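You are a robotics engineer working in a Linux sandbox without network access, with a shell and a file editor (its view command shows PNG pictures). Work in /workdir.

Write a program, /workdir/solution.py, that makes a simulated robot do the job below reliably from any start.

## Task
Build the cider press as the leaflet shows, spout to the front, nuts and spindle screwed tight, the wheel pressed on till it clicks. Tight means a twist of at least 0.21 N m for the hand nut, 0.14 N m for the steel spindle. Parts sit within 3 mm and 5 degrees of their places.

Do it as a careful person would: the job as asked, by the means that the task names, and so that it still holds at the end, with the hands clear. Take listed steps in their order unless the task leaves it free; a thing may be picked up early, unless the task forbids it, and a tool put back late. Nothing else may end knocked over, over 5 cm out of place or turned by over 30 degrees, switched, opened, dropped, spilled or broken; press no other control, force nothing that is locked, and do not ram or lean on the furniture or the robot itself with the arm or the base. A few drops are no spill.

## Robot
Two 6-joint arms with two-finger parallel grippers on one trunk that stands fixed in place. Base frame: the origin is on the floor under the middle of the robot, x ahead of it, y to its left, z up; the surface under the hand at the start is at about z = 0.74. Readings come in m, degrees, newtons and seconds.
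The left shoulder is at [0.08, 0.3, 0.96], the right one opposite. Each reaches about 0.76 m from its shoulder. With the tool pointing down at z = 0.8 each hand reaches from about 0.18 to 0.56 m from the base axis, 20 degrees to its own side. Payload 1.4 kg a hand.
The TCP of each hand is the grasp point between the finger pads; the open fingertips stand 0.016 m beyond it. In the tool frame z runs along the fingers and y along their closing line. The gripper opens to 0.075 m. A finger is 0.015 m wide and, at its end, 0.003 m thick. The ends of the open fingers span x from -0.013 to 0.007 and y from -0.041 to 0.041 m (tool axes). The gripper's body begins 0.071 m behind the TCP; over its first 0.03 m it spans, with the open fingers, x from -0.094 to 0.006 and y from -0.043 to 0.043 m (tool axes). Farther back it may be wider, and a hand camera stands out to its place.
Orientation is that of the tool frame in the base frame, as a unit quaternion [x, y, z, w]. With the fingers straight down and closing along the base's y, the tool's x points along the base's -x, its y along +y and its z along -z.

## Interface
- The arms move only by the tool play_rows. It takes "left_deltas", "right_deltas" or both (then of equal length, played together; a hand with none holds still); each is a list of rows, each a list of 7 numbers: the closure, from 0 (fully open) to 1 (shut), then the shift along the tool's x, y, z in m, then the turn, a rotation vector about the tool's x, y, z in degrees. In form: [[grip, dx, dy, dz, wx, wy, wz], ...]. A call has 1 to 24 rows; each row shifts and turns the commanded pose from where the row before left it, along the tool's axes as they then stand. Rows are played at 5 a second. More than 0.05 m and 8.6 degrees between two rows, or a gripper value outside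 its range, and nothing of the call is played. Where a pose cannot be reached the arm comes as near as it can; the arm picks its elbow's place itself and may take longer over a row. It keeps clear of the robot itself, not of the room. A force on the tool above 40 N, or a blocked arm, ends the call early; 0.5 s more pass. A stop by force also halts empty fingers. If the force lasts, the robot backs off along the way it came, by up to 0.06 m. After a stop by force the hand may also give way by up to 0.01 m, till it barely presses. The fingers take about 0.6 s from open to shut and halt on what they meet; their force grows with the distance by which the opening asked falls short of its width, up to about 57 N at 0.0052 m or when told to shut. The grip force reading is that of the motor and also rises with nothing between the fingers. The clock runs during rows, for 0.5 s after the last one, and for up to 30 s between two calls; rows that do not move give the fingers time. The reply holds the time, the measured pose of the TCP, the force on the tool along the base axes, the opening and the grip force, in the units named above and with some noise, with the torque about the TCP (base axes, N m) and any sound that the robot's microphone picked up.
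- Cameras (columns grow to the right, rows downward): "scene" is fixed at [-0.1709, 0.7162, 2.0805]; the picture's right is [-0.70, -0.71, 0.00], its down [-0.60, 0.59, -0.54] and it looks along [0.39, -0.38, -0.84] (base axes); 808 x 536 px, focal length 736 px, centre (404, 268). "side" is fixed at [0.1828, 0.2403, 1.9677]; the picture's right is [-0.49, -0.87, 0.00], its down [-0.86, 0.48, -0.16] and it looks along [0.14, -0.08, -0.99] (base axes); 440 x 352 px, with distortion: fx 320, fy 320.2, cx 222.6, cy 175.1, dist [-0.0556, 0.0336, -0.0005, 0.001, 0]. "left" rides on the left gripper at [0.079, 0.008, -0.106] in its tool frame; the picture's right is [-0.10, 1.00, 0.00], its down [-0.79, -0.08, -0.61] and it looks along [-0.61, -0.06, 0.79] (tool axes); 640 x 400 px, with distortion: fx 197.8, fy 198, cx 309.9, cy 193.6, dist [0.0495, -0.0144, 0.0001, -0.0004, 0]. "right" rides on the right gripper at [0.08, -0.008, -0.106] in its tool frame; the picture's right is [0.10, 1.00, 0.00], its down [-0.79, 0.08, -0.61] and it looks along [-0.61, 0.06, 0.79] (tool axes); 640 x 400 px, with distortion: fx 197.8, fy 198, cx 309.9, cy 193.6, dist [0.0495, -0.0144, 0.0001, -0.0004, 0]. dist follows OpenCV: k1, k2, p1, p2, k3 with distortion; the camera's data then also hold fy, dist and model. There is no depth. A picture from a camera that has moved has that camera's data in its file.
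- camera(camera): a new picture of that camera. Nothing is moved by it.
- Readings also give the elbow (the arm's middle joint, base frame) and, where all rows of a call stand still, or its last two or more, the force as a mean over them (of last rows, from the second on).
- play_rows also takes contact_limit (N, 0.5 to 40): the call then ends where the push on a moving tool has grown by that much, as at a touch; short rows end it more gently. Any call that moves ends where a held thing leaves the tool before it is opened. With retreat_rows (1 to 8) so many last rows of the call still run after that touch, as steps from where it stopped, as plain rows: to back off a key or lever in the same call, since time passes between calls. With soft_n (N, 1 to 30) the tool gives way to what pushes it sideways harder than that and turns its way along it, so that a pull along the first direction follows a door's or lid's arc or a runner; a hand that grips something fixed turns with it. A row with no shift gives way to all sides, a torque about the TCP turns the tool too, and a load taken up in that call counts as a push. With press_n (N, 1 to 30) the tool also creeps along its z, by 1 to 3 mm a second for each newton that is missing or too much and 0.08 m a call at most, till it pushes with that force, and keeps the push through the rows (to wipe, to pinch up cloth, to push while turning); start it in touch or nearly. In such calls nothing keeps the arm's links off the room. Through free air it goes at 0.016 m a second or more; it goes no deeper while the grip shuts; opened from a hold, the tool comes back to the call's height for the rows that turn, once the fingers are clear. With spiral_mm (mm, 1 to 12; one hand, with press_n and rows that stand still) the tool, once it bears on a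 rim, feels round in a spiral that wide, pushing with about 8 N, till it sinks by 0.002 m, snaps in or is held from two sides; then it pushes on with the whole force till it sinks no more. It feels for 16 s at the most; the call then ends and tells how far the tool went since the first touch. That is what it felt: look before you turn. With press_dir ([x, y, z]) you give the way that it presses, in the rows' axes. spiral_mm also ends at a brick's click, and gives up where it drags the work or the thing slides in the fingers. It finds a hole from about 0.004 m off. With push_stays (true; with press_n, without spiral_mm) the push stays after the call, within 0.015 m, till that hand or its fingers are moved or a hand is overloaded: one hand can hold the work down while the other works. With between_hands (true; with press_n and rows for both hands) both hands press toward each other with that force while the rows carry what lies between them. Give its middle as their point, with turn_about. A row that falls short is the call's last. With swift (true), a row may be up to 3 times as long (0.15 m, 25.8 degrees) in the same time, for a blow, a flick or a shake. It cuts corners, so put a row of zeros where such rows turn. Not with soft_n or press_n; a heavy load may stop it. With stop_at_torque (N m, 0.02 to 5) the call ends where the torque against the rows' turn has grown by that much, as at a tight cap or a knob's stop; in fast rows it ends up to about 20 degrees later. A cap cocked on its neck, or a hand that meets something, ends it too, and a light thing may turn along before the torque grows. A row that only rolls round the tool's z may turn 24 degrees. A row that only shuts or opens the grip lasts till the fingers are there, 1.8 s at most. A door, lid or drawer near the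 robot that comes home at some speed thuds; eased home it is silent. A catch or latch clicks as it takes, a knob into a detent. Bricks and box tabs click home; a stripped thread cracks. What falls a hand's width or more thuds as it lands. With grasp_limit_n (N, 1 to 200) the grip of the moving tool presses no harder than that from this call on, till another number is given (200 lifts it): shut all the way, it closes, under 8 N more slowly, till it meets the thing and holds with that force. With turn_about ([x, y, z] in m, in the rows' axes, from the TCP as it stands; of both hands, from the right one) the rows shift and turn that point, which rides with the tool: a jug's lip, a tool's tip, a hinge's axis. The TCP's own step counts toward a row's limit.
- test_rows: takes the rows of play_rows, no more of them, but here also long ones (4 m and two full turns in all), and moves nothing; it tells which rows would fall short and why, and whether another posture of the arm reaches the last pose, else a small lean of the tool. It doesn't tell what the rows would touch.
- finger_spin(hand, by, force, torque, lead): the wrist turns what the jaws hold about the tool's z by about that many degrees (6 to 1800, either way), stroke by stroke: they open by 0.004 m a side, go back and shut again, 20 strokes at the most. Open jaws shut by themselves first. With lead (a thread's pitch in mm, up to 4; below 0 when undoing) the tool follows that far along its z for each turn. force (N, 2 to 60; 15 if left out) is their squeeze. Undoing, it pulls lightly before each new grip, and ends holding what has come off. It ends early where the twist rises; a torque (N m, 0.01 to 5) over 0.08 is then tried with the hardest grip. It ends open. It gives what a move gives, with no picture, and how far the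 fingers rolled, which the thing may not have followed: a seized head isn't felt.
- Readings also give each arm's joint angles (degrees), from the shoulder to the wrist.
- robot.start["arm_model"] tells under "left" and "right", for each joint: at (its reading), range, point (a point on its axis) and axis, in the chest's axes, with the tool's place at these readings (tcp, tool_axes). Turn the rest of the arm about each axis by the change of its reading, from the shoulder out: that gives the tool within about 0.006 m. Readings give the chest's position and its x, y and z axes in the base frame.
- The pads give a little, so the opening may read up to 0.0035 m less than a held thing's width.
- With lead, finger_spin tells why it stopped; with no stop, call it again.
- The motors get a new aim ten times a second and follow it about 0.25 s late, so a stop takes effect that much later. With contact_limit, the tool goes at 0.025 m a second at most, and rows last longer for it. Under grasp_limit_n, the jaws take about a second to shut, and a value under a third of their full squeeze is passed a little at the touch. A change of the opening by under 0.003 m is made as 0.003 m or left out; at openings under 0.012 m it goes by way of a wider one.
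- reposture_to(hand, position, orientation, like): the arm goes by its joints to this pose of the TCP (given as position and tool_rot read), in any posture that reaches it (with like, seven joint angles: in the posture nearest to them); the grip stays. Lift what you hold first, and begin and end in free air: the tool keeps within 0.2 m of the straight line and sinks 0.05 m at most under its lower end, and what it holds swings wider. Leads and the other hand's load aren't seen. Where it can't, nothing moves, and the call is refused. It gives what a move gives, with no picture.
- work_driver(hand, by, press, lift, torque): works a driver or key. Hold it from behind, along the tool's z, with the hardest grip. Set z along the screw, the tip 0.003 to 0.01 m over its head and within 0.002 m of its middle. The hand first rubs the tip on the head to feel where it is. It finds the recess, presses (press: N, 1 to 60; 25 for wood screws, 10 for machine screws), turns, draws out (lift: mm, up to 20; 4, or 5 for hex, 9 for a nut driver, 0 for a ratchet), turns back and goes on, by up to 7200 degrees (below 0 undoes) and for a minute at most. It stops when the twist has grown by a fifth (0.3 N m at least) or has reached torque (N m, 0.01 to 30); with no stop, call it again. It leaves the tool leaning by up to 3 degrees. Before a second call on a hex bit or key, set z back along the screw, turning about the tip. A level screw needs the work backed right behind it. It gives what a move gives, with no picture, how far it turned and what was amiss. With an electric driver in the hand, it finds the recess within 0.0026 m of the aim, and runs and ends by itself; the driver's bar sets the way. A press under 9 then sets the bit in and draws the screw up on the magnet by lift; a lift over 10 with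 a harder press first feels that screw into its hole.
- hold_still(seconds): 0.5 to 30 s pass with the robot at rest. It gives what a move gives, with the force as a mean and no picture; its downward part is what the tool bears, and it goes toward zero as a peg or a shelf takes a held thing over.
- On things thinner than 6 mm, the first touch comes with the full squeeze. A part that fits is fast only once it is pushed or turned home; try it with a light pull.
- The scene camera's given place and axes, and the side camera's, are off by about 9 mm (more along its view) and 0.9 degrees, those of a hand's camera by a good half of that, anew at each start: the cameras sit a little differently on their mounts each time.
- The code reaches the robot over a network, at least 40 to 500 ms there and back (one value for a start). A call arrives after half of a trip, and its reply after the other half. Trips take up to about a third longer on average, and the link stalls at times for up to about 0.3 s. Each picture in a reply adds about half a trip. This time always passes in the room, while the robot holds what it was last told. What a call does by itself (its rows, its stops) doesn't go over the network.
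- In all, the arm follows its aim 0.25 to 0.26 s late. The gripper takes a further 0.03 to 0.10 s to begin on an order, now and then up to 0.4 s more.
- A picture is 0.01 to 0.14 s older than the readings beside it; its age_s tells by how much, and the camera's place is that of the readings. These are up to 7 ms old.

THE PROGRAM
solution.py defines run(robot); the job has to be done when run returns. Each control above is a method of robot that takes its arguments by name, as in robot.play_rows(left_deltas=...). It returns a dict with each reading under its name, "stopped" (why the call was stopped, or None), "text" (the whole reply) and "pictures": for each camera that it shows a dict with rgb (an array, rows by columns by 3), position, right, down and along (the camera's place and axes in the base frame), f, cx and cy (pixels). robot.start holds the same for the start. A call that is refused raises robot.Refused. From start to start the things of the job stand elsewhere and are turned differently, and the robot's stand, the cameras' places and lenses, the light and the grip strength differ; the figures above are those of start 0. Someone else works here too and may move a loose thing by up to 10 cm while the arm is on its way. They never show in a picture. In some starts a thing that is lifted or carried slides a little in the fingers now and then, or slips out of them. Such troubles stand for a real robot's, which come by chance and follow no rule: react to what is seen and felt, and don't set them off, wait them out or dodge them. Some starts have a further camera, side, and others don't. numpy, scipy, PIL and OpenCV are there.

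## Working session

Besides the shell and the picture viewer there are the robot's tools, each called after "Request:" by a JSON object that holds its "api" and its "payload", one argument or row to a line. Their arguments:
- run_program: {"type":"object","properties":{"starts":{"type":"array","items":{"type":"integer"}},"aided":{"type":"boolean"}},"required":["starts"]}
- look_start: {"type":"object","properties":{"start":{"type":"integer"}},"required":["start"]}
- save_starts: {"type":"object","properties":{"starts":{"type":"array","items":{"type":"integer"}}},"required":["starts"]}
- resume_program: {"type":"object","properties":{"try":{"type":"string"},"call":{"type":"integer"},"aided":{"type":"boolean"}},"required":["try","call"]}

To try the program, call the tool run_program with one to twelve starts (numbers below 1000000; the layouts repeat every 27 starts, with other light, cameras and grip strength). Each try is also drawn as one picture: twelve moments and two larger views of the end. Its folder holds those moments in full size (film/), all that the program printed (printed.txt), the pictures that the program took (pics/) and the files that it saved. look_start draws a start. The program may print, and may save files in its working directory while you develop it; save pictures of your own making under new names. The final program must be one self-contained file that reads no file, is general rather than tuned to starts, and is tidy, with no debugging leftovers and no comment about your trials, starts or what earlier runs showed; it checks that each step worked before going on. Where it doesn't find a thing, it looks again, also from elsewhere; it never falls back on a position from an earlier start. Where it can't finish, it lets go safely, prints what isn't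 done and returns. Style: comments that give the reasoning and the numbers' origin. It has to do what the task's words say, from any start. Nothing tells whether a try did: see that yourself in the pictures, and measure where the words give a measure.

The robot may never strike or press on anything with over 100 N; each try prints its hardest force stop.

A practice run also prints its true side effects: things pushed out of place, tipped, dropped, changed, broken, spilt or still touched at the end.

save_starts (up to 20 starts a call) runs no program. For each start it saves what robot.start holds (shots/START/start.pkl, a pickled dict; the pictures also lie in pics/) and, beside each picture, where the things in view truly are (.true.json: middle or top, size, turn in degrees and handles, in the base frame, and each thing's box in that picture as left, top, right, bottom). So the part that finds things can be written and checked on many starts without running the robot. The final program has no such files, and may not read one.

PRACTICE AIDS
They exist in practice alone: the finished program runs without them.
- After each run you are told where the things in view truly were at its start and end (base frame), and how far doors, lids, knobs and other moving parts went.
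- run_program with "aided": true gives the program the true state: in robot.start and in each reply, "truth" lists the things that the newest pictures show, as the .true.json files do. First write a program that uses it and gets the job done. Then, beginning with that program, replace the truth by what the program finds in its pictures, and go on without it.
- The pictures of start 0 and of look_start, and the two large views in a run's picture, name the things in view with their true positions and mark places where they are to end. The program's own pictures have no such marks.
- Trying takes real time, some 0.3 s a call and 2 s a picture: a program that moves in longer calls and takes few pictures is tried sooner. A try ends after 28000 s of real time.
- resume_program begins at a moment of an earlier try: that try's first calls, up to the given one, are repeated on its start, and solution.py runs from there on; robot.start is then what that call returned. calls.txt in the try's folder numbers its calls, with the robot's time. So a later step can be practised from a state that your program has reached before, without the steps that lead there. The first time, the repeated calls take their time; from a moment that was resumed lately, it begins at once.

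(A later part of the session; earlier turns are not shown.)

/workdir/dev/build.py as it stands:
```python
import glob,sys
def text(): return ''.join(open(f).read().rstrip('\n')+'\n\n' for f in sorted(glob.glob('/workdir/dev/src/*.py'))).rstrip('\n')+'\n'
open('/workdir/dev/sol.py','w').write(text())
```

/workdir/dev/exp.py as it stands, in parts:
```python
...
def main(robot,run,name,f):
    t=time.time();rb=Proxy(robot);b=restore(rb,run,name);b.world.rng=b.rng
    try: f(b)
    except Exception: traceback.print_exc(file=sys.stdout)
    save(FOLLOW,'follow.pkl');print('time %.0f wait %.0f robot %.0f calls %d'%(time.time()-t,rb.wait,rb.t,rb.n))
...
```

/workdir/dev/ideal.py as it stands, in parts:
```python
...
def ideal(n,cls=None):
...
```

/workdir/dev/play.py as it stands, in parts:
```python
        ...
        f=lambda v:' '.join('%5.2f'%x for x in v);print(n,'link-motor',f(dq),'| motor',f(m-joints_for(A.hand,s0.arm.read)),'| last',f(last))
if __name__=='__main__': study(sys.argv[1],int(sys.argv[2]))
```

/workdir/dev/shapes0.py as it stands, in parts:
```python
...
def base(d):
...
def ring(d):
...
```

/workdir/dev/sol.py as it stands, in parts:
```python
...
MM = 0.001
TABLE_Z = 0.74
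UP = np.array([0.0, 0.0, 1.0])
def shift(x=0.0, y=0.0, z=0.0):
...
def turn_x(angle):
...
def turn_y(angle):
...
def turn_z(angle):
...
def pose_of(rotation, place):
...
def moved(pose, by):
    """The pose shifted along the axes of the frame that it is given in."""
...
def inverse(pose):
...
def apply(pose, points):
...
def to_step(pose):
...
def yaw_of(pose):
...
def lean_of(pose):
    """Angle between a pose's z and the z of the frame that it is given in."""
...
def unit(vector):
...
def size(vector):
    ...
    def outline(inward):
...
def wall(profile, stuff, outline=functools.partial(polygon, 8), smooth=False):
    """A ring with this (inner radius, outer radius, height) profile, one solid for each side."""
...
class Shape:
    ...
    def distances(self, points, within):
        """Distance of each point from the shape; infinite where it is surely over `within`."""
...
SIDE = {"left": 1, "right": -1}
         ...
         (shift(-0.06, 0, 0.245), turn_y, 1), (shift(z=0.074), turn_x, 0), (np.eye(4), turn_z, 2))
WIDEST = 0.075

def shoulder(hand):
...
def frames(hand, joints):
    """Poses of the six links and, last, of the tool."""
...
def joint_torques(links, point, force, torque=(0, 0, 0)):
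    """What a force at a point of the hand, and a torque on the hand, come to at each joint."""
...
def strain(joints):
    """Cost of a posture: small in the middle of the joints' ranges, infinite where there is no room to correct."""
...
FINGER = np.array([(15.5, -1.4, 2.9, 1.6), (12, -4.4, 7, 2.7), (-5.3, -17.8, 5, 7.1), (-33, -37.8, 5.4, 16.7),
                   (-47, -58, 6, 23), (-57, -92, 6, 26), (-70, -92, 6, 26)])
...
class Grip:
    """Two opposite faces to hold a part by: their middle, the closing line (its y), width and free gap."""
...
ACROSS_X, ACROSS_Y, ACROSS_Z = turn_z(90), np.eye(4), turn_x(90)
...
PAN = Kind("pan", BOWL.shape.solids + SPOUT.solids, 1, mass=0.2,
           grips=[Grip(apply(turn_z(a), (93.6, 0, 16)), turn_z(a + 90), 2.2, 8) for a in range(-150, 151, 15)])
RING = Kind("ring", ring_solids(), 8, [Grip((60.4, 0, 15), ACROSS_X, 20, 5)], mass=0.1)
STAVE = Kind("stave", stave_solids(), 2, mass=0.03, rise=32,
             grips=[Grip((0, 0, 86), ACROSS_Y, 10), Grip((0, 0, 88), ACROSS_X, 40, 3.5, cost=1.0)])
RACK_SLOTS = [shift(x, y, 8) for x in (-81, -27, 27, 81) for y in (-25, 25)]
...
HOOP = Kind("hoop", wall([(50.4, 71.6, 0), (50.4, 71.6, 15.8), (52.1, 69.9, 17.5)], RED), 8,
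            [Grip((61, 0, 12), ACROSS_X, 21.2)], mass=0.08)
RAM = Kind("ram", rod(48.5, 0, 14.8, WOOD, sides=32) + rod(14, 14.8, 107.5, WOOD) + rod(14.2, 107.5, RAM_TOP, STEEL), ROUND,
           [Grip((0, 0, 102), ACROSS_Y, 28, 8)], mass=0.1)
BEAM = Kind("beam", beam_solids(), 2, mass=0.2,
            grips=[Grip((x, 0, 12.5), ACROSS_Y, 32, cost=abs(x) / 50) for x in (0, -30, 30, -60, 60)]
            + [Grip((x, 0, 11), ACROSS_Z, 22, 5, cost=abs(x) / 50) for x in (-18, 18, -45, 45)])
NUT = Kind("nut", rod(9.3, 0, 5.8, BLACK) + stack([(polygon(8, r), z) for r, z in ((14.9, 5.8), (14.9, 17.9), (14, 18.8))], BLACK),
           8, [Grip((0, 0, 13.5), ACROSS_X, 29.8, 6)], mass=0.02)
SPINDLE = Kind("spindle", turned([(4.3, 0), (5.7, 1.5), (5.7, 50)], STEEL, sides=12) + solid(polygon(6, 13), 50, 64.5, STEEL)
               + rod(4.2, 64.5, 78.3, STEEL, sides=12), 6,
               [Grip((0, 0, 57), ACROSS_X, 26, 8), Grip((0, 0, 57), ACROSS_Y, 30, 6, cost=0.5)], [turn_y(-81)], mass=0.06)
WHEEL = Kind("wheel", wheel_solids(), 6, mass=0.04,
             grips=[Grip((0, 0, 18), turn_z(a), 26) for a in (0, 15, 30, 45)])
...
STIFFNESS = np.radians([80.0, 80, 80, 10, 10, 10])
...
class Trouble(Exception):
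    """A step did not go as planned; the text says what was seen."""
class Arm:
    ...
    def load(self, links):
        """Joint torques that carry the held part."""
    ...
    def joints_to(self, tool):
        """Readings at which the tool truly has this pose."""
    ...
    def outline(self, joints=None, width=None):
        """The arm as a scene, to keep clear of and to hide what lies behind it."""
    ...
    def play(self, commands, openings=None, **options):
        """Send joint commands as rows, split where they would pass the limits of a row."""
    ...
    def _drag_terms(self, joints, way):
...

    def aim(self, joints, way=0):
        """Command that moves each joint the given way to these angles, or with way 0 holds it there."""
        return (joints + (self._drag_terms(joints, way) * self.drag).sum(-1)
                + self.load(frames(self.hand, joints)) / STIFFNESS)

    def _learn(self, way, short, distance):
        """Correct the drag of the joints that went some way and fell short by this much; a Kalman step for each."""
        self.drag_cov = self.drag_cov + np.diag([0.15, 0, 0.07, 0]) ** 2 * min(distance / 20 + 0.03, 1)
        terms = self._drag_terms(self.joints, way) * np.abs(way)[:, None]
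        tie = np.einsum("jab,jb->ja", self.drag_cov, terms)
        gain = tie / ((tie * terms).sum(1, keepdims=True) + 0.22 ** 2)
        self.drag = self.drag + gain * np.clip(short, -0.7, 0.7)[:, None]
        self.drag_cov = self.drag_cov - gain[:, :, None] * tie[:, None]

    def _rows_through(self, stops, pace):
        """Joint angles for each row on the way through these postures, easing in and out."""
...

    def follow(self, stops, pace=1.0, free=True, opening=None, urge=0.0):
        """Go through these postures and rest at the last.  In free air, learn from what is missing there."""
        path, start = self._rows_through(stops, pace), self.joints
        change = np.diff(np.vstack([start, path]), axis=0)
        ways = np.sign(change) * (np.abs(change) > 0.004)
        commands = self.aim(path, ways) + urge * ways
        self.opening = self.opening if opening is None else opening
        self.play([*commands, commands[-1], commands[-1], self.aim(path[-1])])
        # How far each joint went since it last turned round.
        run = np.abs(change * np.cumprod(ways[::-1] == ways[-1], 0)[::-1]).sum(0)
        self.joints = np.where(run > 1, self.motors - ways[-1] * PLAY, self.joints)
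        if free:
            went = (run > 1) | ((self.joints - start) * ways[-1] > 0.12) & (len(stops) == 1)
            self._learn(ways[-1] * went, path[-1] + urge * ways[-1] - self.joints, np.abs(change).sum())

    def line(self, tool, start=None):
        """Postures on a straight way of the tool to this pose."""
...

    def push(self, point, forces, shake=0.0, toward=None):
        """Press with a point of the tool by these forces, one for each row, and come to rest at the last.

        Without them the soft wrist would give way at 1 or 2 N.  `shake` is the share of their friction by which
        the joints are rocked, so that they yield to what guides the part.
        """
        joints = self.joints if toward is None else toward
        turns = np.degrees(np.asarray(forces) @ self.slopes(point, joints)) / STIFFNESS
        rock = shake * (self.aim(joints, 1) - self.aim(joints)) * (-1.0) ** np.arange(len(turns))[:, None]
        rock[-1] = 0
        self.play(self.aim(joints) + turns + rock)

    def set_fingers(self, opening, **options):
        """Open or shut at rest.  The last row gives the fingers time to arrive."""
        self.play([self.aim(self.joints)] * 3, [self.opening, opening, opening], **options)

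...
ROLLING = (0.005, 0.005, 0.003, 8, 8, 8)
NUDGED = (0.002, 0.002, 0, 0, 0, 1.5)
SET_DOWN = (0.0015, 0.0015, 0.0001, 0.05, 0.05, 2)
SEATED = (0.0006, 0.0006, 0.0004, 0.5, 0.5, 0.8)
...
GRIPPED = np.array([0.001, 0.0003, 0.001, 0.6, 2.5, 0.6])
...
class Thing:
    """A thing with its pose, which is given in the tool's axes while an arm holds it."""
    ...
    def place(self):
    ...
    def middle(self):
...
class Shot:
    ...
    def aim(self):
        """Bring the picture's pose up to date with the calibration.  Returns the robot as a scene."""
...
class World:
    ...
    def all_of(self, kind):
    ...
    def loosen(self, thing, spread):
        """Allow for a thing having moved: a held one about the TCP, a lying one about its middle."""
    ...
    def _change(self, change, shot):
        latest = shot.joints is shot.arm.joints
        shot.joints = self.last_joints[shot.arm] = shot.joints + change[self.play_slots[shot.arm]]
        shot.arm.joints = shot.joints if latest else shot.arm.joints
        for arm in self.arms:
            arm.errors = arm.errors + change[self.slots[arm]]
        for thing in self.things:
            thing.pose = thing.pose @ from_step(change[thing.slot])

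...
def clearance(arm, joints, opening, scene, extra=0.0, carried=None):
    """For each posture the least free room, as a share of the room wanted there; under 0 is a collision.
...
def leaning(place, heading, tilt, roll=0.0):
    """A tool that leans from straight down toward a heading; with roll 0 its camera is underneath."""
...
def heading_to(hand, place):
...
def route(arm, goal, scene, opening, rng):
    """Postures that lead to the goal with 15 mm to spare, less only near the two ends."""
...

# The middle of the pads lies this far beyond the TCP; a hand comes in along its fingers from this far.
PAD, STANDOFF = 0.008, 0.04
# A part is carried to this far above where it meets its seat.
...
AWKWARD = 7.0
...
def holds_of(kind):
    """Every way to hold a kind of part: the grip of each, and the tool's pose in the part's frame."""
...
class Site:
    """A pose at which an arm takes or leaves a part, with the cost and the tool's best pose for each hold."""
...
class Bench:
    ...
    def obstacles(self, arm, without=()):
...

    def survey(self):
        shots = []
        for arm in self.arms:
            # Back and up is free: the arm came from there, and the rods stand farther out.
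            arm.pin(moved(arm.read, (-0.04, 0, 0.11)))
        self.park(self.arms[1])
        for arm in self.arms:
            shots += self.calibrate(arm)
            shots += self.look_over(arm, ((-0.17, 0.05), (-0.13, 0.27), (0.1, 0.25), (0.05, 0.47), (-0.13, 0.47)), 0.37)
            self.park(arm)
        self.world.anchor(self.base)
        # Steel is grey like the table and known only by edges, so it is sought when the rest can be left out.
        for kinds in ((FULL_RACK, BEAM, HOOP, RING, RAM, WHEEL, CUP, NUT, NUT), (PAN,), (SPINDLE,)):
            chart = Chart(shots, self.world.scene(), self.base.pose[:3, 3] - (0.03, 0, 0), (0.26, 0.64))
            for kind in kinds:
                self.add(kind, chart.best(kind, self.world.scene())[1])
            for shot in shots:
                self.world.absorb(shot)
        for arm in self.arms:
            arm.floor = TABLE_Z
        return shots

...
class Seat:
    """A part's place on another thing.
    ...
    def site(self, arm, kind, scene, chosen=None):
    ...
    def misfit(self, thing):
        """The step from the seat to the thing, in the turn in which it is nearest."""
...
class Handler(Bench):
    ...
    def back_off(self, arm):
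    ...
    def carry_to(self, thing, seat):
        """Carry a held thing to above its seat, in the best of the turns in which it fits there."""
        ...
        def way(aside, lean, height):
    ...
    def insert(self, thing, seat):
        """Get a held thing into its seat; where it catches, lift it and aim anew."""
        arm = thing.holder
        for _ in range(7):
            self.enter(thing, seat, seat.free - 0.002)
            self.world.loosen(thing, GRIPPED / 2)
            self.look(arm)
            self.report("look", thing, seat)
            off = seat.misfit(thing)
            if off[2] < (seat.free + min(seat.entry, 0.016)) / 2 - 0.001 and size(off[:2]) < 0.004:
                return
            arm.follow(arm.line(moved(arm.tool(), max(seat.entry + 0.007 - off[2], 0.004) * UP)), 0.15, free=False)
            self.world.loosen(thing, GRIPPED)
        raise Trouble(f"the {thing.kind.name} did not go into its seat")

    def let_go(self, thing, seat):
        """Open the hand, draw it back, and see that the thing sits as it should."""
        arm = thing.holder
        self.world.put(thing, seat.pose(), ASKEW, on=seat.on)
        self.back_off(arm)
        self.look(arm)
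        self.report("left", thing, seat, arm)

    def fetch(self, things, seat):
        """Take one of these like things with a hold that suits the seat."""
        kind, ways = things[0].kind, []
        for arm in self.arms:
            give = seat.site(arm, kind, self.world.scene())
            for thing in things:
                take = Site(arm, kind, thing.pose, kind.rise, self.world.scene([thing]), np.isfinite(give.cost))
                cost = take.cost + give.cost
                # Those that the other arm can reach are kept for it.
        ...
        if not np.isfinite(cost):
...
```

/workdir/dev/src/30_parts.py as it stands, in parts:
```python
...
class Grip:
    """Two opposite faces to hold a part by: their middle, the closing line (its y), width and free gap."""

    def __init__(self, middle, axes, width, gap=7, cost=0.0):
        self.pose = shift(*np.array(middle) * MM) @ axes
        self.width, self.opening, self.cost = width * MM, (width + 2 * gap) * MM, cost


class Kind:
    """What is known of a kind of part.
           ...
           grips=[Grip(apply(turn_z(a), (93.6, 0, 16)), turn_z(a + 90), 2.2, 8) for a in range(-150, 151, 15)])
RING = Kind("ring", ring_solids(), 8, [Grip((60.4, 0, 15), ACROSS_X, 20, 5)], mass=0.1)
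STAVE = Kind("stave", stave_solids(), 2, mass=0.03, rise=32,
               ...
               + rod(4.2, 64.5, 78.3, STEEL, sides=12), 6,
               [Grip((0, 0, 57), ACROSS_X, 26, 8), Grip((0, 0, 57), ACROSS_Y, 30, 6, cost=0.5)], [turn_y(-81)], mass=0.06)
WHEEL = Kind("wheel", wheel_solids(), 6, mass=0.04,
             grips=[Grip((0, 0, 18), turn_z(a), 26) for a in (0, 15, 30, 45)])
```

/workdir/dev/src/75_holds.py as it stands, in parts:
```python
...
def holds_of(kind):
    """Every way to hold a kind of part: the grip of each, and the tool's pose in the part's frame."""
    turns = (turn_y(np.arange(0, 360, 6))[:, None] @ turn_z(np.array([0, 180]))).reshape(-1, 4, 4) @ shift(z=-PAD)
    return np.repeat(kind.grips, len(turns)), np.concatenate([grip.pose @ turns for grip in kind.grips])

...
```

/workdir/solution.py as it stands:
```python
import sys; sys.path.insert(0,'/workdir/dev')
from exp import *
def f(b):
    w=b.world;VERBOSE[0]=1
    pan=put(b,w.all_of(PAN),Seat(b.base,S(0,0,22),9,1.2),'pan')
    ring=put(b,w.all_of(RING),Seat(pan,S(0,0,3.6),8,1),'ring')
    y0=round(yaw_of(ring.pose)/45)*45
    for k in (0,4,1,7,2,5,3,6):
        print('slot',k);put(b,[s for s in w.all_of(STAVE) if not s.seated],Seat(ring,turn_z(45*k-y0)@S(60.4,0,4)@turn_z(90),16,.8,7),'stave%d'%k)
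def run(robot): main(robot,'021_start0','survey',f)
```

```bash
cd /workdir/dev; python - <<'E'
def sub(f,a,b,n=1):
    s=open(f).read();assert s.count(a)>=1,(f,a);open(f,'w').write(s.replace(a,b,n))
f='src/85_handling.py'
s=open(f).read();s=s[:s.index('    def fetch(')].rstrip()+'\n';open(f,'w').write(s)
f='src/50_arm.py'
s=open(f).read()
a=s.index('    def follow(');b=s.index('        # How far each joint went')
s=s[:a]+'''    def follow(self, stops, pace=1.0, free=True, opening=None, urge=0.0, press=0.0):
        """Go through these postures and rest at the last.  In free air, learn from what is missing there."""
        path, start = self._rows_through(stops, pace), self.joints
        change = np.diff(np.vstack([start, path]), axis=0)
        ways = np.sign(change) * (np.abs(change) > 0.004)
        commands = self.aim(path, ways, press) + urge * ways
        self.opening = self.opening if opening is None else opening
        self.play([*commands, commands[-1], commands[-1], self.aim(path[-1], 0, press)])
'''+s[b:]
a=s.index('    def aim(');b=s.index('    def _learn')
s=s[:a]+'''    def aim(self, joints, way=0, press=0.0):
        """Command that moves each joint the given way to these angles, or with way 0 holds it there.

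        To press down with some newtons each joint is wound up by its own share; else the wrist would just give way.
        """
        links = frames(self.hand, joints)
        pad = (links[-1] @ (0, 0, PAD, 1))[..., :3]
        wound = self.load(links) + joint_torques(links, pad, -np.asarray(press)[..., None, None] * UP)
        return joints + (self._drag_terms(joints, way) * self.drag).sum(-1) + wound / STIFFNESS

'''+s[b:]
a=s.index('    def push(');b=s.index('    def set_fingers')
s=s[:a]+'''    def push(self, forces, shake=0.0, joints=None):
        """Press down by these forces, one for each row, and come to rest at the last.

        `shake` is the share of their friction by which the joints are rocked, so that they yield to what guides the part.
        """
        joints = self.joints if joints is None else joints
        ways = shake * (-1.0) ** np.arange(len(forces))[:, None]
        ways[-1] = 0
        self.play(self.aim(np.tile(joints, (len(forces), 1)), ways, forces))

'''+s[b:]
open(f,'w').write(s)
sub('src/75_holds.py','''# The middle of the pads lies this far beyond the TCP; a hand comes in along its fingers from this far.
PAD, STANDOFF = 0.008, 0.04''','''# A hand comes in along its fingers from this far.
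STANDOFF = 0.04''')
sub('src/20_robot.py','WIDEST = 0.075','# The widest opening, and how far the middle of the pads lies beyond the TCP.\nWIDEST, PAD = 0.075, 0.008')
sub('src/30_parts.py','''grips=[Grip((0, 0, 86), ACROSS_Y, 10), Grip((0, 0, 88), ACROSS_X, 40, 3.5, cost=1.0)])''',
'''grips=[Grip((0, 0, 86), ACROSS_Y, 10), Grip((0, 0, 88), ACROSS_X, 40, 3.5, cost=1.0),
                    Grip((0, 0, 55), ACROSS_Y, 10, cost=1.0), Grip((0, 0, 55), ACROSS_X, 40, 3.5, cost=2.0)])''')
sub('src/80_survey.py','''        for arm in self.arms:
            arm.floor = TABLE_Z
''','''        for arm in self.arms:
            arm.floor = TABLE_Z
        self.table = self.table_outline()
''')
sub('src/80_survey.py','''    def survey(self):''','''    def table_outline(self):
        """What is surely table: all that lies between the things.  The spindle may have rolled over the edge."""
        corners = [apply(thing.pose, thing.kind.shape.corners) for thing in self.world.things if thing.kind is not SPINDLE]
        return ConvexHull(np.vstack(corners)[:, :2]).equations

    def survey(self):''')
E
cat > src/87_fetching.py <<'E'
# --------------------------------------------------------------------------------------
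# Getting a part into a hand with a hold that suits its seat: at once, after setting it down
# elsewhere, from the other hand, or after drawing it within reach.
# --------------------------------------------------------------------------------------

# What a second grip counts for, on top of the costs of its postures.
DETOUR = 3.0


class Fetcher(Handler):
    def has_room(self, thing, pose, gap):
        """Whether a thing can lie at this pose: on the table, and this far from all else."""
        points = apply(pose, thing.kind.shape.cloud)
        return ((points[:, :2] @ self.table[:, :2].T + self.table[:, 2]).max() < 0.01
                and all(shape.distances(apply(inverse(at), points), np.full(len(points), gap)).min() > gap
                        for shape, at in self.world.scene([thing])))

    def stopovers(self, thing, poses, rise, takes, gives):
        """For each pose and pair of arms: the costs of each hold for bringing the thing there, and for going on."""
        scene = self.world.scene([thing])
        for pose in poses:
            firsts = [(take, Site(take.arm, thing.kind, pose, rise, scene, np.isfinite(take.cost))) for take in takes]
            firsts = [(take, leave) for take, leave in firsts if np.isfinite(leave.cost.min())]
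            for give in gives if firsts else ():
                if rise or any(take.arm is not give.arm for take, _ in firsts):
                    retake = Site(give.arm, thing.kind, pose, rise, scene, np.isfinite(give.cost))
                    for take, leave in firsts:
                        yield (take.cost + leave.cost).min() + (retake.cost + give.cost).min(), take, leave, retake, give

    def by_table(self, thing, takes, gives):
        """The best way to set a thing down for another hold: its cost, and what does it."""
        spots = self.rng.uniform((0.25, -0.6, TABLE_Z), (0.6, 0.75, TABLE_Z), (1500, 3))
        # Both arms that are to work there should find it at a handy distance, about 0.36 m.
        far = sum(np.min([np.abs(size((spots - shoulder(site.arm.hand)[:3, 3])[:, :2]) - 0.36) for site in sites], 0) ** 2
                  for sites in (takes, gives))
        poses = moved(turn_z(self.rng.uniform(0, 360, len(spots))) @ thing.kind.rests[-1], spots)
        order = np.argsort(far + self.rng.uniform(0, 0.01, len(spots)))
        free = itertools.islice((pose for pose in poses[order] if self.has_room(thing, pose, 0.02)), 30)
        cost, take, leave, _, _ = min(self.stopovers(thing, free, thing.kind.rise, takes, gives),
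                                      key=lambda way: way[0], default=(np.inf,) * 5)

        def do():
            self.take(thing, take, (take.cost + leave.cost).argmin())
            self.set_down(thing, leave.pose)

        return cost + DETOUR, do

    def set_down(self, thing, pose):
        arm, seat = thing.holder, Seat(self.base, inverse(self.base.pose) @ pose, 12, 0)
        self.carry_to(thing, seat)
        self.look(arm)
        arm.follow(arm.line(seat.pose(-0.002) @ inverse(thing.pose)), 0.12, free=False)
        off = seat.misfit(thing)
        if off[2] > 0.006:
            raise Trouble(f"the {thing.kind.name} did not come down to the table")
        self.world.put(thing, moved(pose_of(Rotation.from_rotvec(UP * np.radians(yaw_of(thing.place() @ inverse(seat.pose()))))
                                            * Rotation.from_matrix(seat.pose()[:3, :3]), thing.place()[:3, 3]),
                                    (pose[2, 3] - thing.place()[2, 3]) * UP), thing.kind.lying)
        self.back_off(arm)
        self.look(arm)

    def by_hand(self, thing, takes, gives):
        """The best way to pass a thing from one hand to the other: its cost, and what does it."""
        kind, count = thing.kind, 60
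        spots = self.rng.uniform((0.3, -0.12, 0.95), (0.45, 0.12, 1.12), (count, 3))
        poses = moved(turn_z(self.rng.uniform(0, 360, count)) @ turn_x(self.rng.uniform(-70, 70, count))
                      @ turn_y(self.rng.uniform(-25, 25, count)), spots)
        ways = sorted((way for way in self.stopovers(thing, poses, 0, takes, gives) if way[1].arm is not way[4].arm),
                      key=lambda way: way[0])
        (grips, holds), best = holds_of(kind), (np.inf,)
        for least, take, offer, _, give in ways[:10]:
            costs = take.cost + offer.cost
            # The hands need room, so holds that are further apart are tried too.
            for first in [*np.argsort(costs)[:2], *np.argsort(costs + self.rng.uniform(0, 4, len(costs)))[:4]]:
                if least < best[0] and np.isfinite(costs[first]):
                    pose = offer.pose @ kind.alike[offer.turn[first]]
                    joints = take.arm.joints_to(pose @ holds[first])
                    cost = self.meeting(thing, pose, take.arm, joints, grips[first], give)[0] + costs[first]
                    best = min(best, (cost, take, first, pose, give), key=lambda way: way[0])

        def do():
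            _, take, first, pose, give = best
            giver = take.arm
            self.take(thing, take, first)
            turn = kind.alike[size(to_step(thing.pose @ kind.alike @ holds[first])[:, 3:]).argmin()]
            self.go(giver, giver.joints_to(pose @ inverse(thing.pose @ turn)))
            self.world.loosen(thing, GRIPPED)
            self.look(giver)
            cost, retake, second = self.meeting(thing, thing.place(), giver, giver.joints, giver.grip, give)
            if not np.isfinite(cost):
                raise Trouble(f"the other hand cannot get at the {kind.name}")
            self.take(thing, retake, second)

        return best[0] + DETOUR, do

    def meeting(self, thing, pose, giver, joints, grip, give):
        """Cost, site and hold for taking a thing out of a hand, which has to open and draw back afterwards."""
        scene = self.world.scene([thing]) + giver.outline(joints, grip.width) + giver.outline(joints, grip.opening)[:1] \
            + giver.outline(giver.joints_to(giver.tool(joints) @ shift(z=-STANDOFF)), grip.opening)
        retake = Site(give.arm, thing.kind, pose, 0, scene, np.isfinite(give.cost))
        costs = retake.cost + give.cost
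        return costs.min(), retake, costs.argmin()

    def draw_near(self, thing):
        """Draw a ring that is out of reach toward a shoulder, with the shut fingers laid over its near wall."""
        arm = min(self.arms, key=lambda arm: size(thing.middle() - shoulder(arm.hand)[:3, 3]))
        scene, heading, count = self.world.scene([thing]), heading_to(arm.hand, thing.middle()), 600
        pulls = [-length * turn_z(heading + aside)[:3, 0] for length in (0.11, 0.08, 0.05) for aside in (0, -15, 15, -30, 30)]
        pull = next((pull for pull in pulls if all(self.has_room(thing, moved(thing.pose, part * pull), 0.008)
                                                  for part in (0.5, 0.75, 1))), None)
        if pull is None or thing.kind not in (RING, HOOP):
            raise Trouble(f"the {thing.kind.name} is out of reach")
        top = TABLE_Z + 2 * thing.kind.shape.half[2]
        # The fingertips go 12 mm past the wall's inner edge, so that they sink a little behind it.
        tip = np.r_[(thing.middle() + 0.04 * unit(pull))[:2], top - 0.002]
        tilts = self.rng.uniform(40, 68, count)
        tools = leaning(tip, heading + self.rng.uniform(-15, 15, count), tilts, self.rng.uniform(-110, 110, count)) \
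            @ shift(z=-FINGER[0, 0] * MM)
        costs = 0.1 * tilts
        for by in (-0.004 * UP, 0.025 * UP, pull - 0.004 * UP):
            joints = arm.joints_to(moved(tools, by))
            costs = costs + strain(joints) + np.where(clearance(arm, joints, 0, scene) > 0.8, 0, np.inf)
        if not np.isfinite(costs.min()):
            raise Trouble(f"the {thing.kind.name} is out of reach")
        hook = inverse(thing.pose) @ tools[costs.argmin()]
        print("hook tilt", tilts[costs.argmin()], costs.min(), arm.joints_to(tools[costs.argmin()]), pull)
        self.park(self.world.other(arm))
        self.go(arm, arm.joints_to(moved(thing.pose @ hook, 0.025 * UP)), 0)
        self.look(arm)
        arm.follow(arm.line(thing.pose @ hook), 0.15, free=False)
        start, tool = thing.pose, arm.tool()
        arm.push(np.linspace(1, 3, 4))
        arm.follow(arm.line(moved(tool, pull), tool), 0.2, free=False, press=3)
        drawn = (arm.tool() - tool)[:3, 3] * [1, 1, 0]
        arm.follow(arm.line(moved(arm.tool(), 0.04 * UP)), 0.3, free=False)
        self.world.put(thing, moved(start, drawn), (0.012, 0.012, 0.0001, 0.05, 0.05, 12))
        self.look(arm)

    def fetch(self, things, seat):
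        """Take one of these like things with a hold that suits the seat.  Returns it."""
        kind = things[0].kind
        for _ in range(5):
            gives = [seat.site(arm, kind, self.world.scene(things[:len(things) == 1])) for arm in self.arms]
            gives, ways = [give for give in gives if np.isfinite(give.cost.min())], []
            if not gives:
                raise Trouble(f"the place of the {kind.name} is out of reach")
            for thing, give in itertools.product(things, gives):
                take = Site(give.arm, kind, thing.pose, kind.rise, self.world.scene([thing]), np.isfinite(give.cost))
                costs = take.cost + give.cost
                # Of like things, those that the other arm can reach are kept for it.
                spare = 5 * size(thing.middle() - shoulder(self.world.other(give.arm).hand)[:3, 3])
                ways.append((costs.min() - spare, costs.min(), thing, functools.partial(self.take, thing, take, costs.argmin())))
            _, cost, thing, do = min(ways, key=lambda way: way[0])
            note = "direct %.1f" % cost
            if cost > AWKWARD:
                sites = {thing: [Site(arm, kind, thing.pose, kind.rise, self.world.scene([thing])) for arm in self.arms]
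                         for thing in things}
                handy = min(things, key=lambda thing: min(site.cost.min() for site in sites[thing]))
                takes = [site for site in sites[handy] if np.isfinite(site.cost.min())]
                for detour in (self.by_hand, self.by_table) if kind in (STAVE, BEAM) else (self.by_table, self.by_hand):
                    if takes and (cost > AWKWARD if note.startswith("direct") else np.isinf(cost)):
                        other = detour(handy, takes, gives)
                        note = "%s %.1f (%s)" % (detour.__name__, other[0], note)
                        if other[0] < cost:
                            (cost, do), thing = other, handy
                if np.isinf(cost):
                    thing, do = handy, functools.partial(self.draw_near, handy)
            print("fetch", kind.name, note)
            do()
            if thing.holder is not None:
                return thing
        raise Trouble(f"no hold was found for the {kind.name}")
E
python - <<'E'
def sub(f,a,b,n=1):
    s=open(f).read();assert s.count(a)>=1,(f,a);open(f,'w').write(s.replace(a,b,n))
f='src/87_fetching.py'
s=open(f).read();a=s.index('        off = seat.misfit(thing)\n        if off[2] > 0.006');b=s.index('        self.back_off(arm)\n        self.look(arm)\n\n    def by_hand')
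s=s[:a]+'''        off = (thing.place() - seat.pose())[:3, 3]
        if off[2] > 0.006:
            raise Trouble(f"the {thing.kind.name} did not come down to the table")
        self.world.put(thing, moved(seat.pose(), off * [1, 1, 0]), ROLLING if thing.kind is SPINDLE else SET_DOWN)
'''+s[b:]
open(f,'w').write(s)
sub('src/60_world.py','SET_DOWN = (0.0015, 0.0015, 0.0001, 0.05, 0.05, 2)','SET_DOWN = (0.002, 0.002, 0.0001, 0.05, 0.05, 3)')
E
python build.py; cat > t15.py <<'E'
from ideal import *
import sol
S=lambda x,y,z:shift(x*MM,y*MM,z*MM)
class Sim(Fetcher):
    """moves are taken for granted"""
    def look(s,arm): pass
    def park(s,arm): arm.joints=np.array([52*SIDE[arm.hand],-8,85,55,0,0.])
    def go(s,arm,joints,opening=None):
        opening=arm.opening if opening is None else opening
        route(arm,joints,s.obstacles(arm),max(opening,arm.width) if arm.held is None else arm.width,s.rng);arm.joints=joints;arm.opening=opening
        if arm.held is None: arm.width=opening
def follow(a,stops,*x,**k): a.joints=np.array(stops[-1])
def fingers(a,o,**k): a.opening=o;a.width=o or a.want
Arm.follow=follow;Arm.settle=lambda *a,**k:False;Arm.set_fingers=fingers;Arm.push=lambda *a,**k:None;Thing.confirmed=lambda s:True
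_take=Handler.take
def take(s,thing,site,hold):
    site.arm.want=holds_of(thing.kind)[0][hold].width;_take(s,thing,site,hold);LOG.append('%s%d'%(site.arm.hand[0].upper(),hold//120))
Handler.take=take;Handler.report=lambda *a:None
LOG=[];sol.print=lambda *a:LOG.append(' '.join(map(str,a[2:])) if a[0]=='fetch' else 'HOOK %.0f %.1f'%a[1:3])
def put(b,things,seat):
    LOG.clear();t=time.time();th=things[0]
    try:
        th=b.fetch(things,seat);b.carry_to(th,seat);a=th.holder;a.joints=a.joints_to(seat.pose(seat.free)@inverse(th.pose));LOG.append('tilt%.0f'%lean_of(a.tool()@turn_x(180)));b.let_go(th,seat)
    except Trouble as e:
        LOG.append('!!'+str(e))
        for x in things:
            if x.holder: th=x
        b.world.put(th,seat.pose(),SEATED)
        for a in b.arms: b.park(a)
    th.seated=True;print('  ',th.kind.name,' '.join(LOG).replace('direct','d'),'%.0fs'%(time.time()-t),end=';',flush=True);return th
if __name__=='__main__':
  for n in map(int,sys.argv[2:]):
    b=ideal(n,Sim);w=b.world;b.table=b.table_outline();print('\n',n,b.base.pose[:2,3],end='');do=sys.argv[1]
    def P(things,seat,key):
        if key in do: return put(b,things,seat)
        things[0].pose=seat.pose();things[0].seated=True;return things[0]
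    pan=P(w.all_of(PAN),Seat(b.base,S(0,0,22),9,1.2),'p');ring=P(w.all_of(RING),Seat(pan,S(0,0,3.6),8,1),'r');y0=round(yaw_of(ring.pose)/45)*45
    for k in (0,4,1,7,2,5,3,6): P([s for s in w.all_of(STAVE) if not s.seated],Seat(ring,turn_z(45*k-y0)@S(60.4,0,4)@turn_z(90),16,.8,7),'s')
    P(w.all_of(HOOP),Seat(ring,S(0,0,104),8,1),'h');P(w.all_of(RAM),Seat(pan,S(0,0,12),8,1),'a')
    beam=P(w.all_of(BEAM),Seat(b.base,S(0,0,165.5)@turn_z(90),39,1),'b')
    for y in (122,-122): P([s for s in w.all_of(NUT) if not s.seated],Seat(b.base,S(0,y,200),5,1),'n')
    sp=P(w.all_of(SPINDLE),Seat(b.base,S(0,0,185),5,1),'x');sp.pose=b.base.pose@S(0,0,149.6);P(w.all_of(WHEEL),Seat(sp,S(0,0,64.5),14,1),'w')
E
timeout 550 python t15.py prhabnxw 0 8
```

```text
 0 [0.49 0.1 ]   pan d 0.4 L20 tilt12 2s;   ring !!the place of the ring is out of reach 0s;   hoop d 1.0 R0 tilt42 1s;   ram d 1.0 R0 !!no free way was found for the right arm 2s;   beam d 1.4 L0 tilt24 1s;   nut d 0.6 L0 tilt24 0s;   nut d 0.9 L0 tilt42 1s;   spindle d 1.6 R1 tilt66 0s;   wheel d 0.8 L2 tilt36 1s;
 8 [0.65 0.05]   pan by_table 4.4 (d inf) L5 d 1.0 L18 tilt42 2s;   ring !!the place of the ring is out of reach 0s;   hoop d inf HOOK 40 5.4 by_hand 5.5 (by_table inf (d inf)) R0 L0 tilt54 3s;   ram d 2.2 R0 !!no free way was found for the right arm 2s;   beam !!the place of the beam is out of reach 0s;   nut d 1.7 L0 tilt48 0s;   nut d 4.3 R0 tilt48 0s;   spindle d inf !!the spindle is out of reach 0s;   wheel by_hand inf (by_table inf (d inf)) !!the wheel is out of reach 15s;
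```

```bash
cd /workdir/dev; python - <<'E'
def sub(f,a,b,n=1):
    s=open(f).read();assert s.count(a)>=1,(f,a);open(f,'w').write(s.replace(a,b,n))
f='src/30_parts.py'
sub(f,'''    """Two opposite faces to hold a part by: their middle, the closing line (its y), width and free gap."""

    def __init__(self, middle, axes, width, gap=7, cost=0.0):
        self.pose = shift(*np.array(middle) * MM) @ axes
''','''    """Two opposite faces to hold a part by: their middle, the closing line (its y), width and free gap.

    The fingertips reach `past` that middle.
    """

    def __init__(self, middle, axes, width, gap=7, cost=0.0, past=7.5):
        self.pose, self.depth = shift(*np.array(middle) * MM) @ axes, (FINGER[0, 0] - past) * MM
''')
sub(f,'[Grip((60.4, 0, 15), ACROSS_X, 20, 5)]','[Grip((60.4, 0, 16), ACROSS_X, 20, 5)]')
sub(f,'''Grip((0, 0, 57), ACROSS_Y, 30, 6, cost=0.5)], [turn_y(-81)], mass=0.06)''','''Grip((0, 0, 57), ACROSS_Y, 30, 6, cost=0.5)]
               + [Grip((0, 0, 40), turn_z(a), 11.4, 5, cost=1.0, past=4.5) for a in (0, 15, 30, 45)], [turn_y(-81)], mass=0.06)''')
sub(f,'Grip((0, 0, 18), turn_z(a), 26) for','Grip((0, 0, 19), turn_z(a), 26) for')
f='src/75_holds.py'
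sub(f,'''    turns = (turn_y(np.arange(0, 360, 6))[:, None] @ turn_z(np.array([0, 180]))).reshape(-1, 4, 4) @ shift(z=-PAD)
    return np.repeat(kind.grips, len(turns)), np.concatenate([grip.pose @ turns for grip in kind.grips])''',
'''    turns = (turn_y(np.arange(0, 360, 3))[:, None] @ turn_z(np.array([0, 180]))).reshape(-1, 4, 4)
    return np.repeat(kind.grips, len(turns)), np.concatenate([grip.pose @ turns @ shift(z=-grip.depth) for grip in kind.grips])''')
sub('t15.py','hold//120','hold//240');sub('t15.py','Seat(pan,S(0,0,3.6),8,1)','Seat(pan,S(0,0,3.6),8,1,2.5)');sub('t15.py','Seat(pan,S(0,0,12),8,1)','Seat(pan,S(0,0,12),105,1)')
E
python build.py; cat > t16.py <<'E'
from t15 import *
for n in (8,10,13,5,7):
    b=ideal(n,Sim);w=b.world;B=b.base.pose
    w.all_of(PAN)[0].pose=B@S(0,0,22);w.all_of(HOOP)[0].pose=B@S(0,0,122);w.all_of(RAM)[0].pose=B@S(0,0,34)
    for k,st in enumerate(w.all_of(STAVE)): st.pose=B@turn_z(45*k)@S(60.4,0,29.6)@turn_z(90)
    for free in (0,5,10,20):
        o=[]
        for a in b.arms:
            s=Seat(b.base,S(0,0,165.5)@turn_z(90),39,1,free).site(a,BEAM,w.scene(w.all_of(BEAM)));o.append(s.cost.reshape(9,-1).min(1))
        print(n,free,*o)
E
python t16.py
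```

```text
8 0 [ inf  inf  inf  inf  inf  inf  inf 3.07 3.07] [ inf  inf  inf  inf  inf  inf  inf 2.92 2.92]
8 5 [inf inf inf inf inf inf inf 2.7 2.7] [ inf  inf  inf  inf  inf  inf  inf 2.56 2.56]
8 10 [ inf  inf  inf  inf  inf 2.78 2.78 2.46 2.46] [ inf  inf  inf  inf  inf 2.69 2.69 2.33 2.33]
8 20 [ inf  inf  inf  inf  inf 1.76 1.76 2.03 2.03] [ inf  inf  inf  inf  inf 1.76 1.76 2.03 2.03]
10 0 [inf inf inf inf inf inf inf  3.  3.] [ inf  inf  inf  inf  inf  inf  inf 3.01 3.01]
10 5 [ inf  inf  inf  inf  inf  inf  inf 2.63 2.63] [ inf  inf  inf  inf  inf  inf  inf 2.64 2.64]
10 10 [ inf  inf  inf  inf  inf 2.73 2.73 2.39 2.39] [ inf  inf  inf  inf  inf 2.74 2.74 2.41 2.41]
10 20 [ inf  inf  inf  inf  inf 1.76 1.76 2.03 2.03] [ inf  inf  inf  inf  inf 1.76 1.76 2.03 2.03]
13 0 [ inf  inf  inf  inf  inf  inf  inf 3.93 3.93] [ inf  inf  inf  inf  inf  inf  inf 2.91 2.91]
13 5 [ inf  inf  inf  inf  inf  inf  inf 2.69 2.69] [ inf  inf  inf  inf  inf  inf  inf 2.56 2.56]
13 10 [ inf  inf  inf  inf  inf 3.29 3.29 2.53 2.53] [ inf  inf  inf  inf  inf 2.77 2.77 2.36 2.36]
13 20 [ inf  inf  inf  inf  inf 2.12 2.12 2.25 2.25] [ inf  inf  inf  inf  inf 1.93 1.93 2.11 2.11]
5 0 [ inf  inf  inf  inf  inf  inf  inf 3.74 3.74] [ inf  inf  inf  inf  inf  inf  inf 3.73 3.73]
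5 5 [ inf  inf  inf 8.07 8.07  inf  inf 3.15 3.15] [ inf  inf  inf 7.68 7.68  inf  inf 3.17 3.17]
5 10 [ inf  inf  inf  inf  inf 3.01 3.01 2.48 2.48] [ inf  inf  inf  inf  inf 3.01 3.01 2.48 2.48]
5 20 [ inf  inf  inf  inf  inf 1.76 1.76 2.03 2.03] [ inf  inf  inf  inf  inf 1.76 1.76 2.03 2.03]
7 0 [ inf  inf  inf 6.69 6.69  inf  inf 4.31 4.31] [ inf  inf  inf 2.99 2.99  inf  inf 3.03 3.03]
7 5 [ inf  inf  inf 6.69 6.69  inf  inf 2.75 2.75] [ inf 3.46 3.46 2.91 2.91  inf  inf 2.63 2.63]
7 10 [ inf  inf  inf 6.69 6.69 4.29 4.29 2.62 2.62] [ inf 3.19 3.19 2.91 2.91 2.72 2.72 2.36 2.36]
7 20 [ inf  inf  inf  inf  inf 2.39 2.39 2.34 2.34] [ inf 3.19 3.19 2.91 2.91 1.78 1.78 2.04 2.04]
```

```bash
cd /workdir/dev; sed -i 's/b=restore(rb,run,name);b.world.rng=b.rng/b=restore(rb,run,name);b.world.rng=b.rng;b.__class__=getattr(sol,"Builder",Fetcher)\n    if not hasattr(b,"table"): b.table=restore(Proxy(robot),"021_"+run.split("_")[1],"survey").table_outline()/' exp.py; sed -i 's/Seat(pan,S(0,0,3.6),8,1)/Seat(pan,S(0,0,3.6),8,1,2.5)/; s/pan=put(b,w.all_of(PAN).*/pan=one(b,PAN)/; s/021_start0.,.survey./022_start0'"','pan'"'/' ../solution.py; cat ../solution.py; tail -3 ../runs/022_start0/calls.txt
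```

```text
import sys; sys.path.insert(0,'/workdir/dev')
from exp import *
def f(b):
    w=b.world;VERBOSE[0]=1
    pan=one(b,PAN)
    ring=put(b,w.all_of(RING),Seat(pan,S(0,0,3.6),8,1,2.5),'ring')
    y0=round(yaw_of(ring.pose)/45)*45
    for k in (0,4,1,7,2,5,3,6):
        print('slot',k);put(b,[s for s in w.all_of(STAVE) if not s.seated],Seat(ring,turn_z(45*k-y0)@S(60.4,0,4)@turn_z(90),16,.8,7),'stave%d'%k)
def run(robot): main(robot,'022_start0','pan',f)
81 144.4 s play_rows
82 146.4 s play_rows
83 146.5 s camera
```

Request:
{"api": "resume_program", "payload": {
  "try": "022_start0",
  "call": 83,
  "aided": true
}}

```text
start 0: the program ran to its end; ended at 820 s after 428 calls; force stops 0; side effects: cp stave4 is still touched; picture: runs/023_start0/film.png
truly, at the start (base frame, m): juice pan middle [0.39, 0.422, 0.752], turned -180.0 degrees; slotted ring middle [0.616, 0.355, 0.75], turned 120.0 degrees; oak stave middle [0.299, -0.105, 0.798], turned -90.0 degrees; oak stave middle [0.299, -0.159, 0.798], turned -90.0 degrees; oak stave middle [0.299, -0.213, 0.798], turned -90.0 degrees; oak stave middle [0.299, -0.267, 0.798], turned -90.0 degrees; oak stave middle [0.349, -0.105, 0.798], turned -90.0 degrees; oak stave middle [0.349, -0.159, 0.798], turned -90.0 degrees; oak stave middle [0.349, -0.213, 0.798], turned -90.0 degrees; oak stave middle [0.349, -0.267, 0.798], turned -90.0 degrees; top hoop middle [0.537, -0.157, 0.749], turned 26.0 degrees; wooden ram middle [0.461, -0.354, 0.798], turned 89.0 degrees; cross beam middle [0.311, 0.08, 0.751], turned -94.0 degrees; hand nut middle [0.329, 0.549, 0.749], turned -113.0 degrees; hand nut middle [0.392, 0.281, 0.749], turned -89.0 degrees; steel spindle middle [0.298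, -0.366, 0.751], turned -77.0 degrees
truly, at the end (base frame, m): juice pan middle [0.48, 0.101, 0.774], turned -90.0 degrees; slotted ring middle [0.497, 0.101, 0.776], turned 90.0 degrees; oak stave middle [0.539, 0.143, 0.82], turned -45.0 degrees; oak stave middle [0.454, 0.058, 0.82], turned -45.0 degrees; oak stave middle [0.539, 0.058, 0.82], turned -135.0 degrees; oak stave middle [0.292, -0.265, 0.827], turned -89.0 degrees; oak stave middle [0.557, 0.101, 0.82], turned -90.0 degrees; oak stave middle [0.497, 0.161, 0.82], turned 0.0 degrees; oak stave middle [0.437, 0.1, 0.82], turned -90.0 degrees; oak stave middle [0.454, 0.143, 0.82], turned -135.0 degrees; top hoop middle [0.537, -0.157, 0.749], turned 26.0 degrees; wooden ram middle [0.461, -0.354, 0.798], turned 89.0 degrees; cross beam middle [0.311, 0.08, 0.751], turned -94.0 degrees; hand nut middle [0.329, 0.549, 0.749], turned -113.0 degrees; hand nut middle [0.392, 0.281, 0.749], turned -89.0 degrees; steel spindle middle [0.298, -0.366, 0.751], turned -77.0 degrees
.7 -0.9] w9.0  
    down 454 [2.2 2.7 12.7 | 0.7 -0.6 0.1] F [ 1.3  0.7 -0.3] w9.0  
  #455 r cam 1.3mm 0.28° (0.3s) bas100/73 sta*100/45
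    look 455 [4.4 2.2 13.1 | 0.9 -0.8 -0.1] F [ 1.3  0.7 -0.3] w9.0  
  #457 r cam 0.2mm 0.04° (0.2s) bas100/72 sta*95/22
  #463 r cam 2.3mm 0.31° (0.2s) bas100/77 sta*92/65
  #470 r cam 2.6mm 0.32° (0.2s) bas97/76 sta*100/42
  #473 r cam 2.1mm 0.35° (0.2s) bas93/77 sta*93/65
  #475 r cam 2.6mm 0.33° (0.3s) bas94/76 sta*100/23
  #477 r cam 2.4mm 0.32° (0.3s) bas98/77 sta*100/67
    hover 478 [0.1 1.5 21.9 | -1.3 1.1 0.1] F [-0.6 -0.5  0.4] w9.0  
    down 479 [-1.1 0.1 14.9 | -1.9 1.6 0.1] F [-1.3 -0.9 -1.4] w9.0  
    down 480 [1.8 2.5 16.3 | -1.1 1.0 0.1] F [ 1.4  1.2 -0.3] w9.0  
    down 482 [1.4 2.4 7.4 | 0.5 -0.3 -0.1] F [-0.5  0.1  0.4] w9.0  
  #483 r cam 1.5mm 0.15° (0.3s) bas100/81 sta*100/40
    look 483 [2.5 1.7 7.8 | 0.6 -0.1 -0.1] F [-0.5  0.1  0.4] w9.0  
  #486 r cam 2.8mm 0.45° (0.2s) bas91/83
    left 486 [-0.0 -1.4 -0.3 | -1.6 0.4 0.4] F [ 0.2  0.2 -0.7] w24.0  
== snap stave3 call 486 t 782.7
slot 6
fetch stave direct 1.6
  #488 r cam 0.4mm 0.34° (0.2s) bas95/124
  #495 r cam 0.3mm 0.07° (0.2s) bas96/119
  #502 r cam 1.3mm 0.33° (0.2s) bas95/128
  #511 r cam 1.2mm 0.29° (0.2s) bas95/148 sta*87/116
Traceback (most recent call last):
  File "/workdir/dev/exp.py", line 16, in main
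    try: f(b)
         ~^^^
  File "solution.py", line 9, in f
    print('slot',k);put(b,[s for s in w.all_of(STAVE) if not s.seated],Seat(ring,turn_z(45*k-y0)@S(60.4,0,4)@turn_z(90),16,.8,7),'stave%d'%k)
                    ~~~^^^^^^^^^^^^^^^^^^^^^^^^^^^^^^^^^^^^^^^^^^^^^^^^^^^^^^^^^^^^^^^^^^^^^^^^^^^^^^^^^^^^^^^^^^^^^^^^^^^^^^^^^^^^^^^^^^^^^^
  File "/workdir/dev/exp.py", line 38, in put
    th=b.fetch(things,seat);b.carry_to(th,seat);b.insert(th,seat);b.let_go(th,seat);th.seated=True
                            ~~~~~~~~~~^^^^^^^^^
  File "/workdir/dev/sol.py", line 1662, in carry_to
    self.go(arm, arm.joints_to(moved(tools[cost.argmin()], rise * UP)))
    ~~~~~~~^^^^^^^^^^^^^^^^^^^^^^^^^^^^^^^^^^^^^^^^^^^^^^^^^^^^^^^^^^^^
  File "/workdir/dev/sol.py", line 1496, in go
    stops = route(arm, joints, self.obstacles(arm), max(opening, arm.width) if arm.held is None else arm.width,
  File "/workdir/dev/sol.py", line 1385, in route
    raise Trouble(f"no free way was found for the {arm.hand} arm")
sol.Trouble: no free way was found for the right arm
time 737 wait 697 robot 820 calls 511
```

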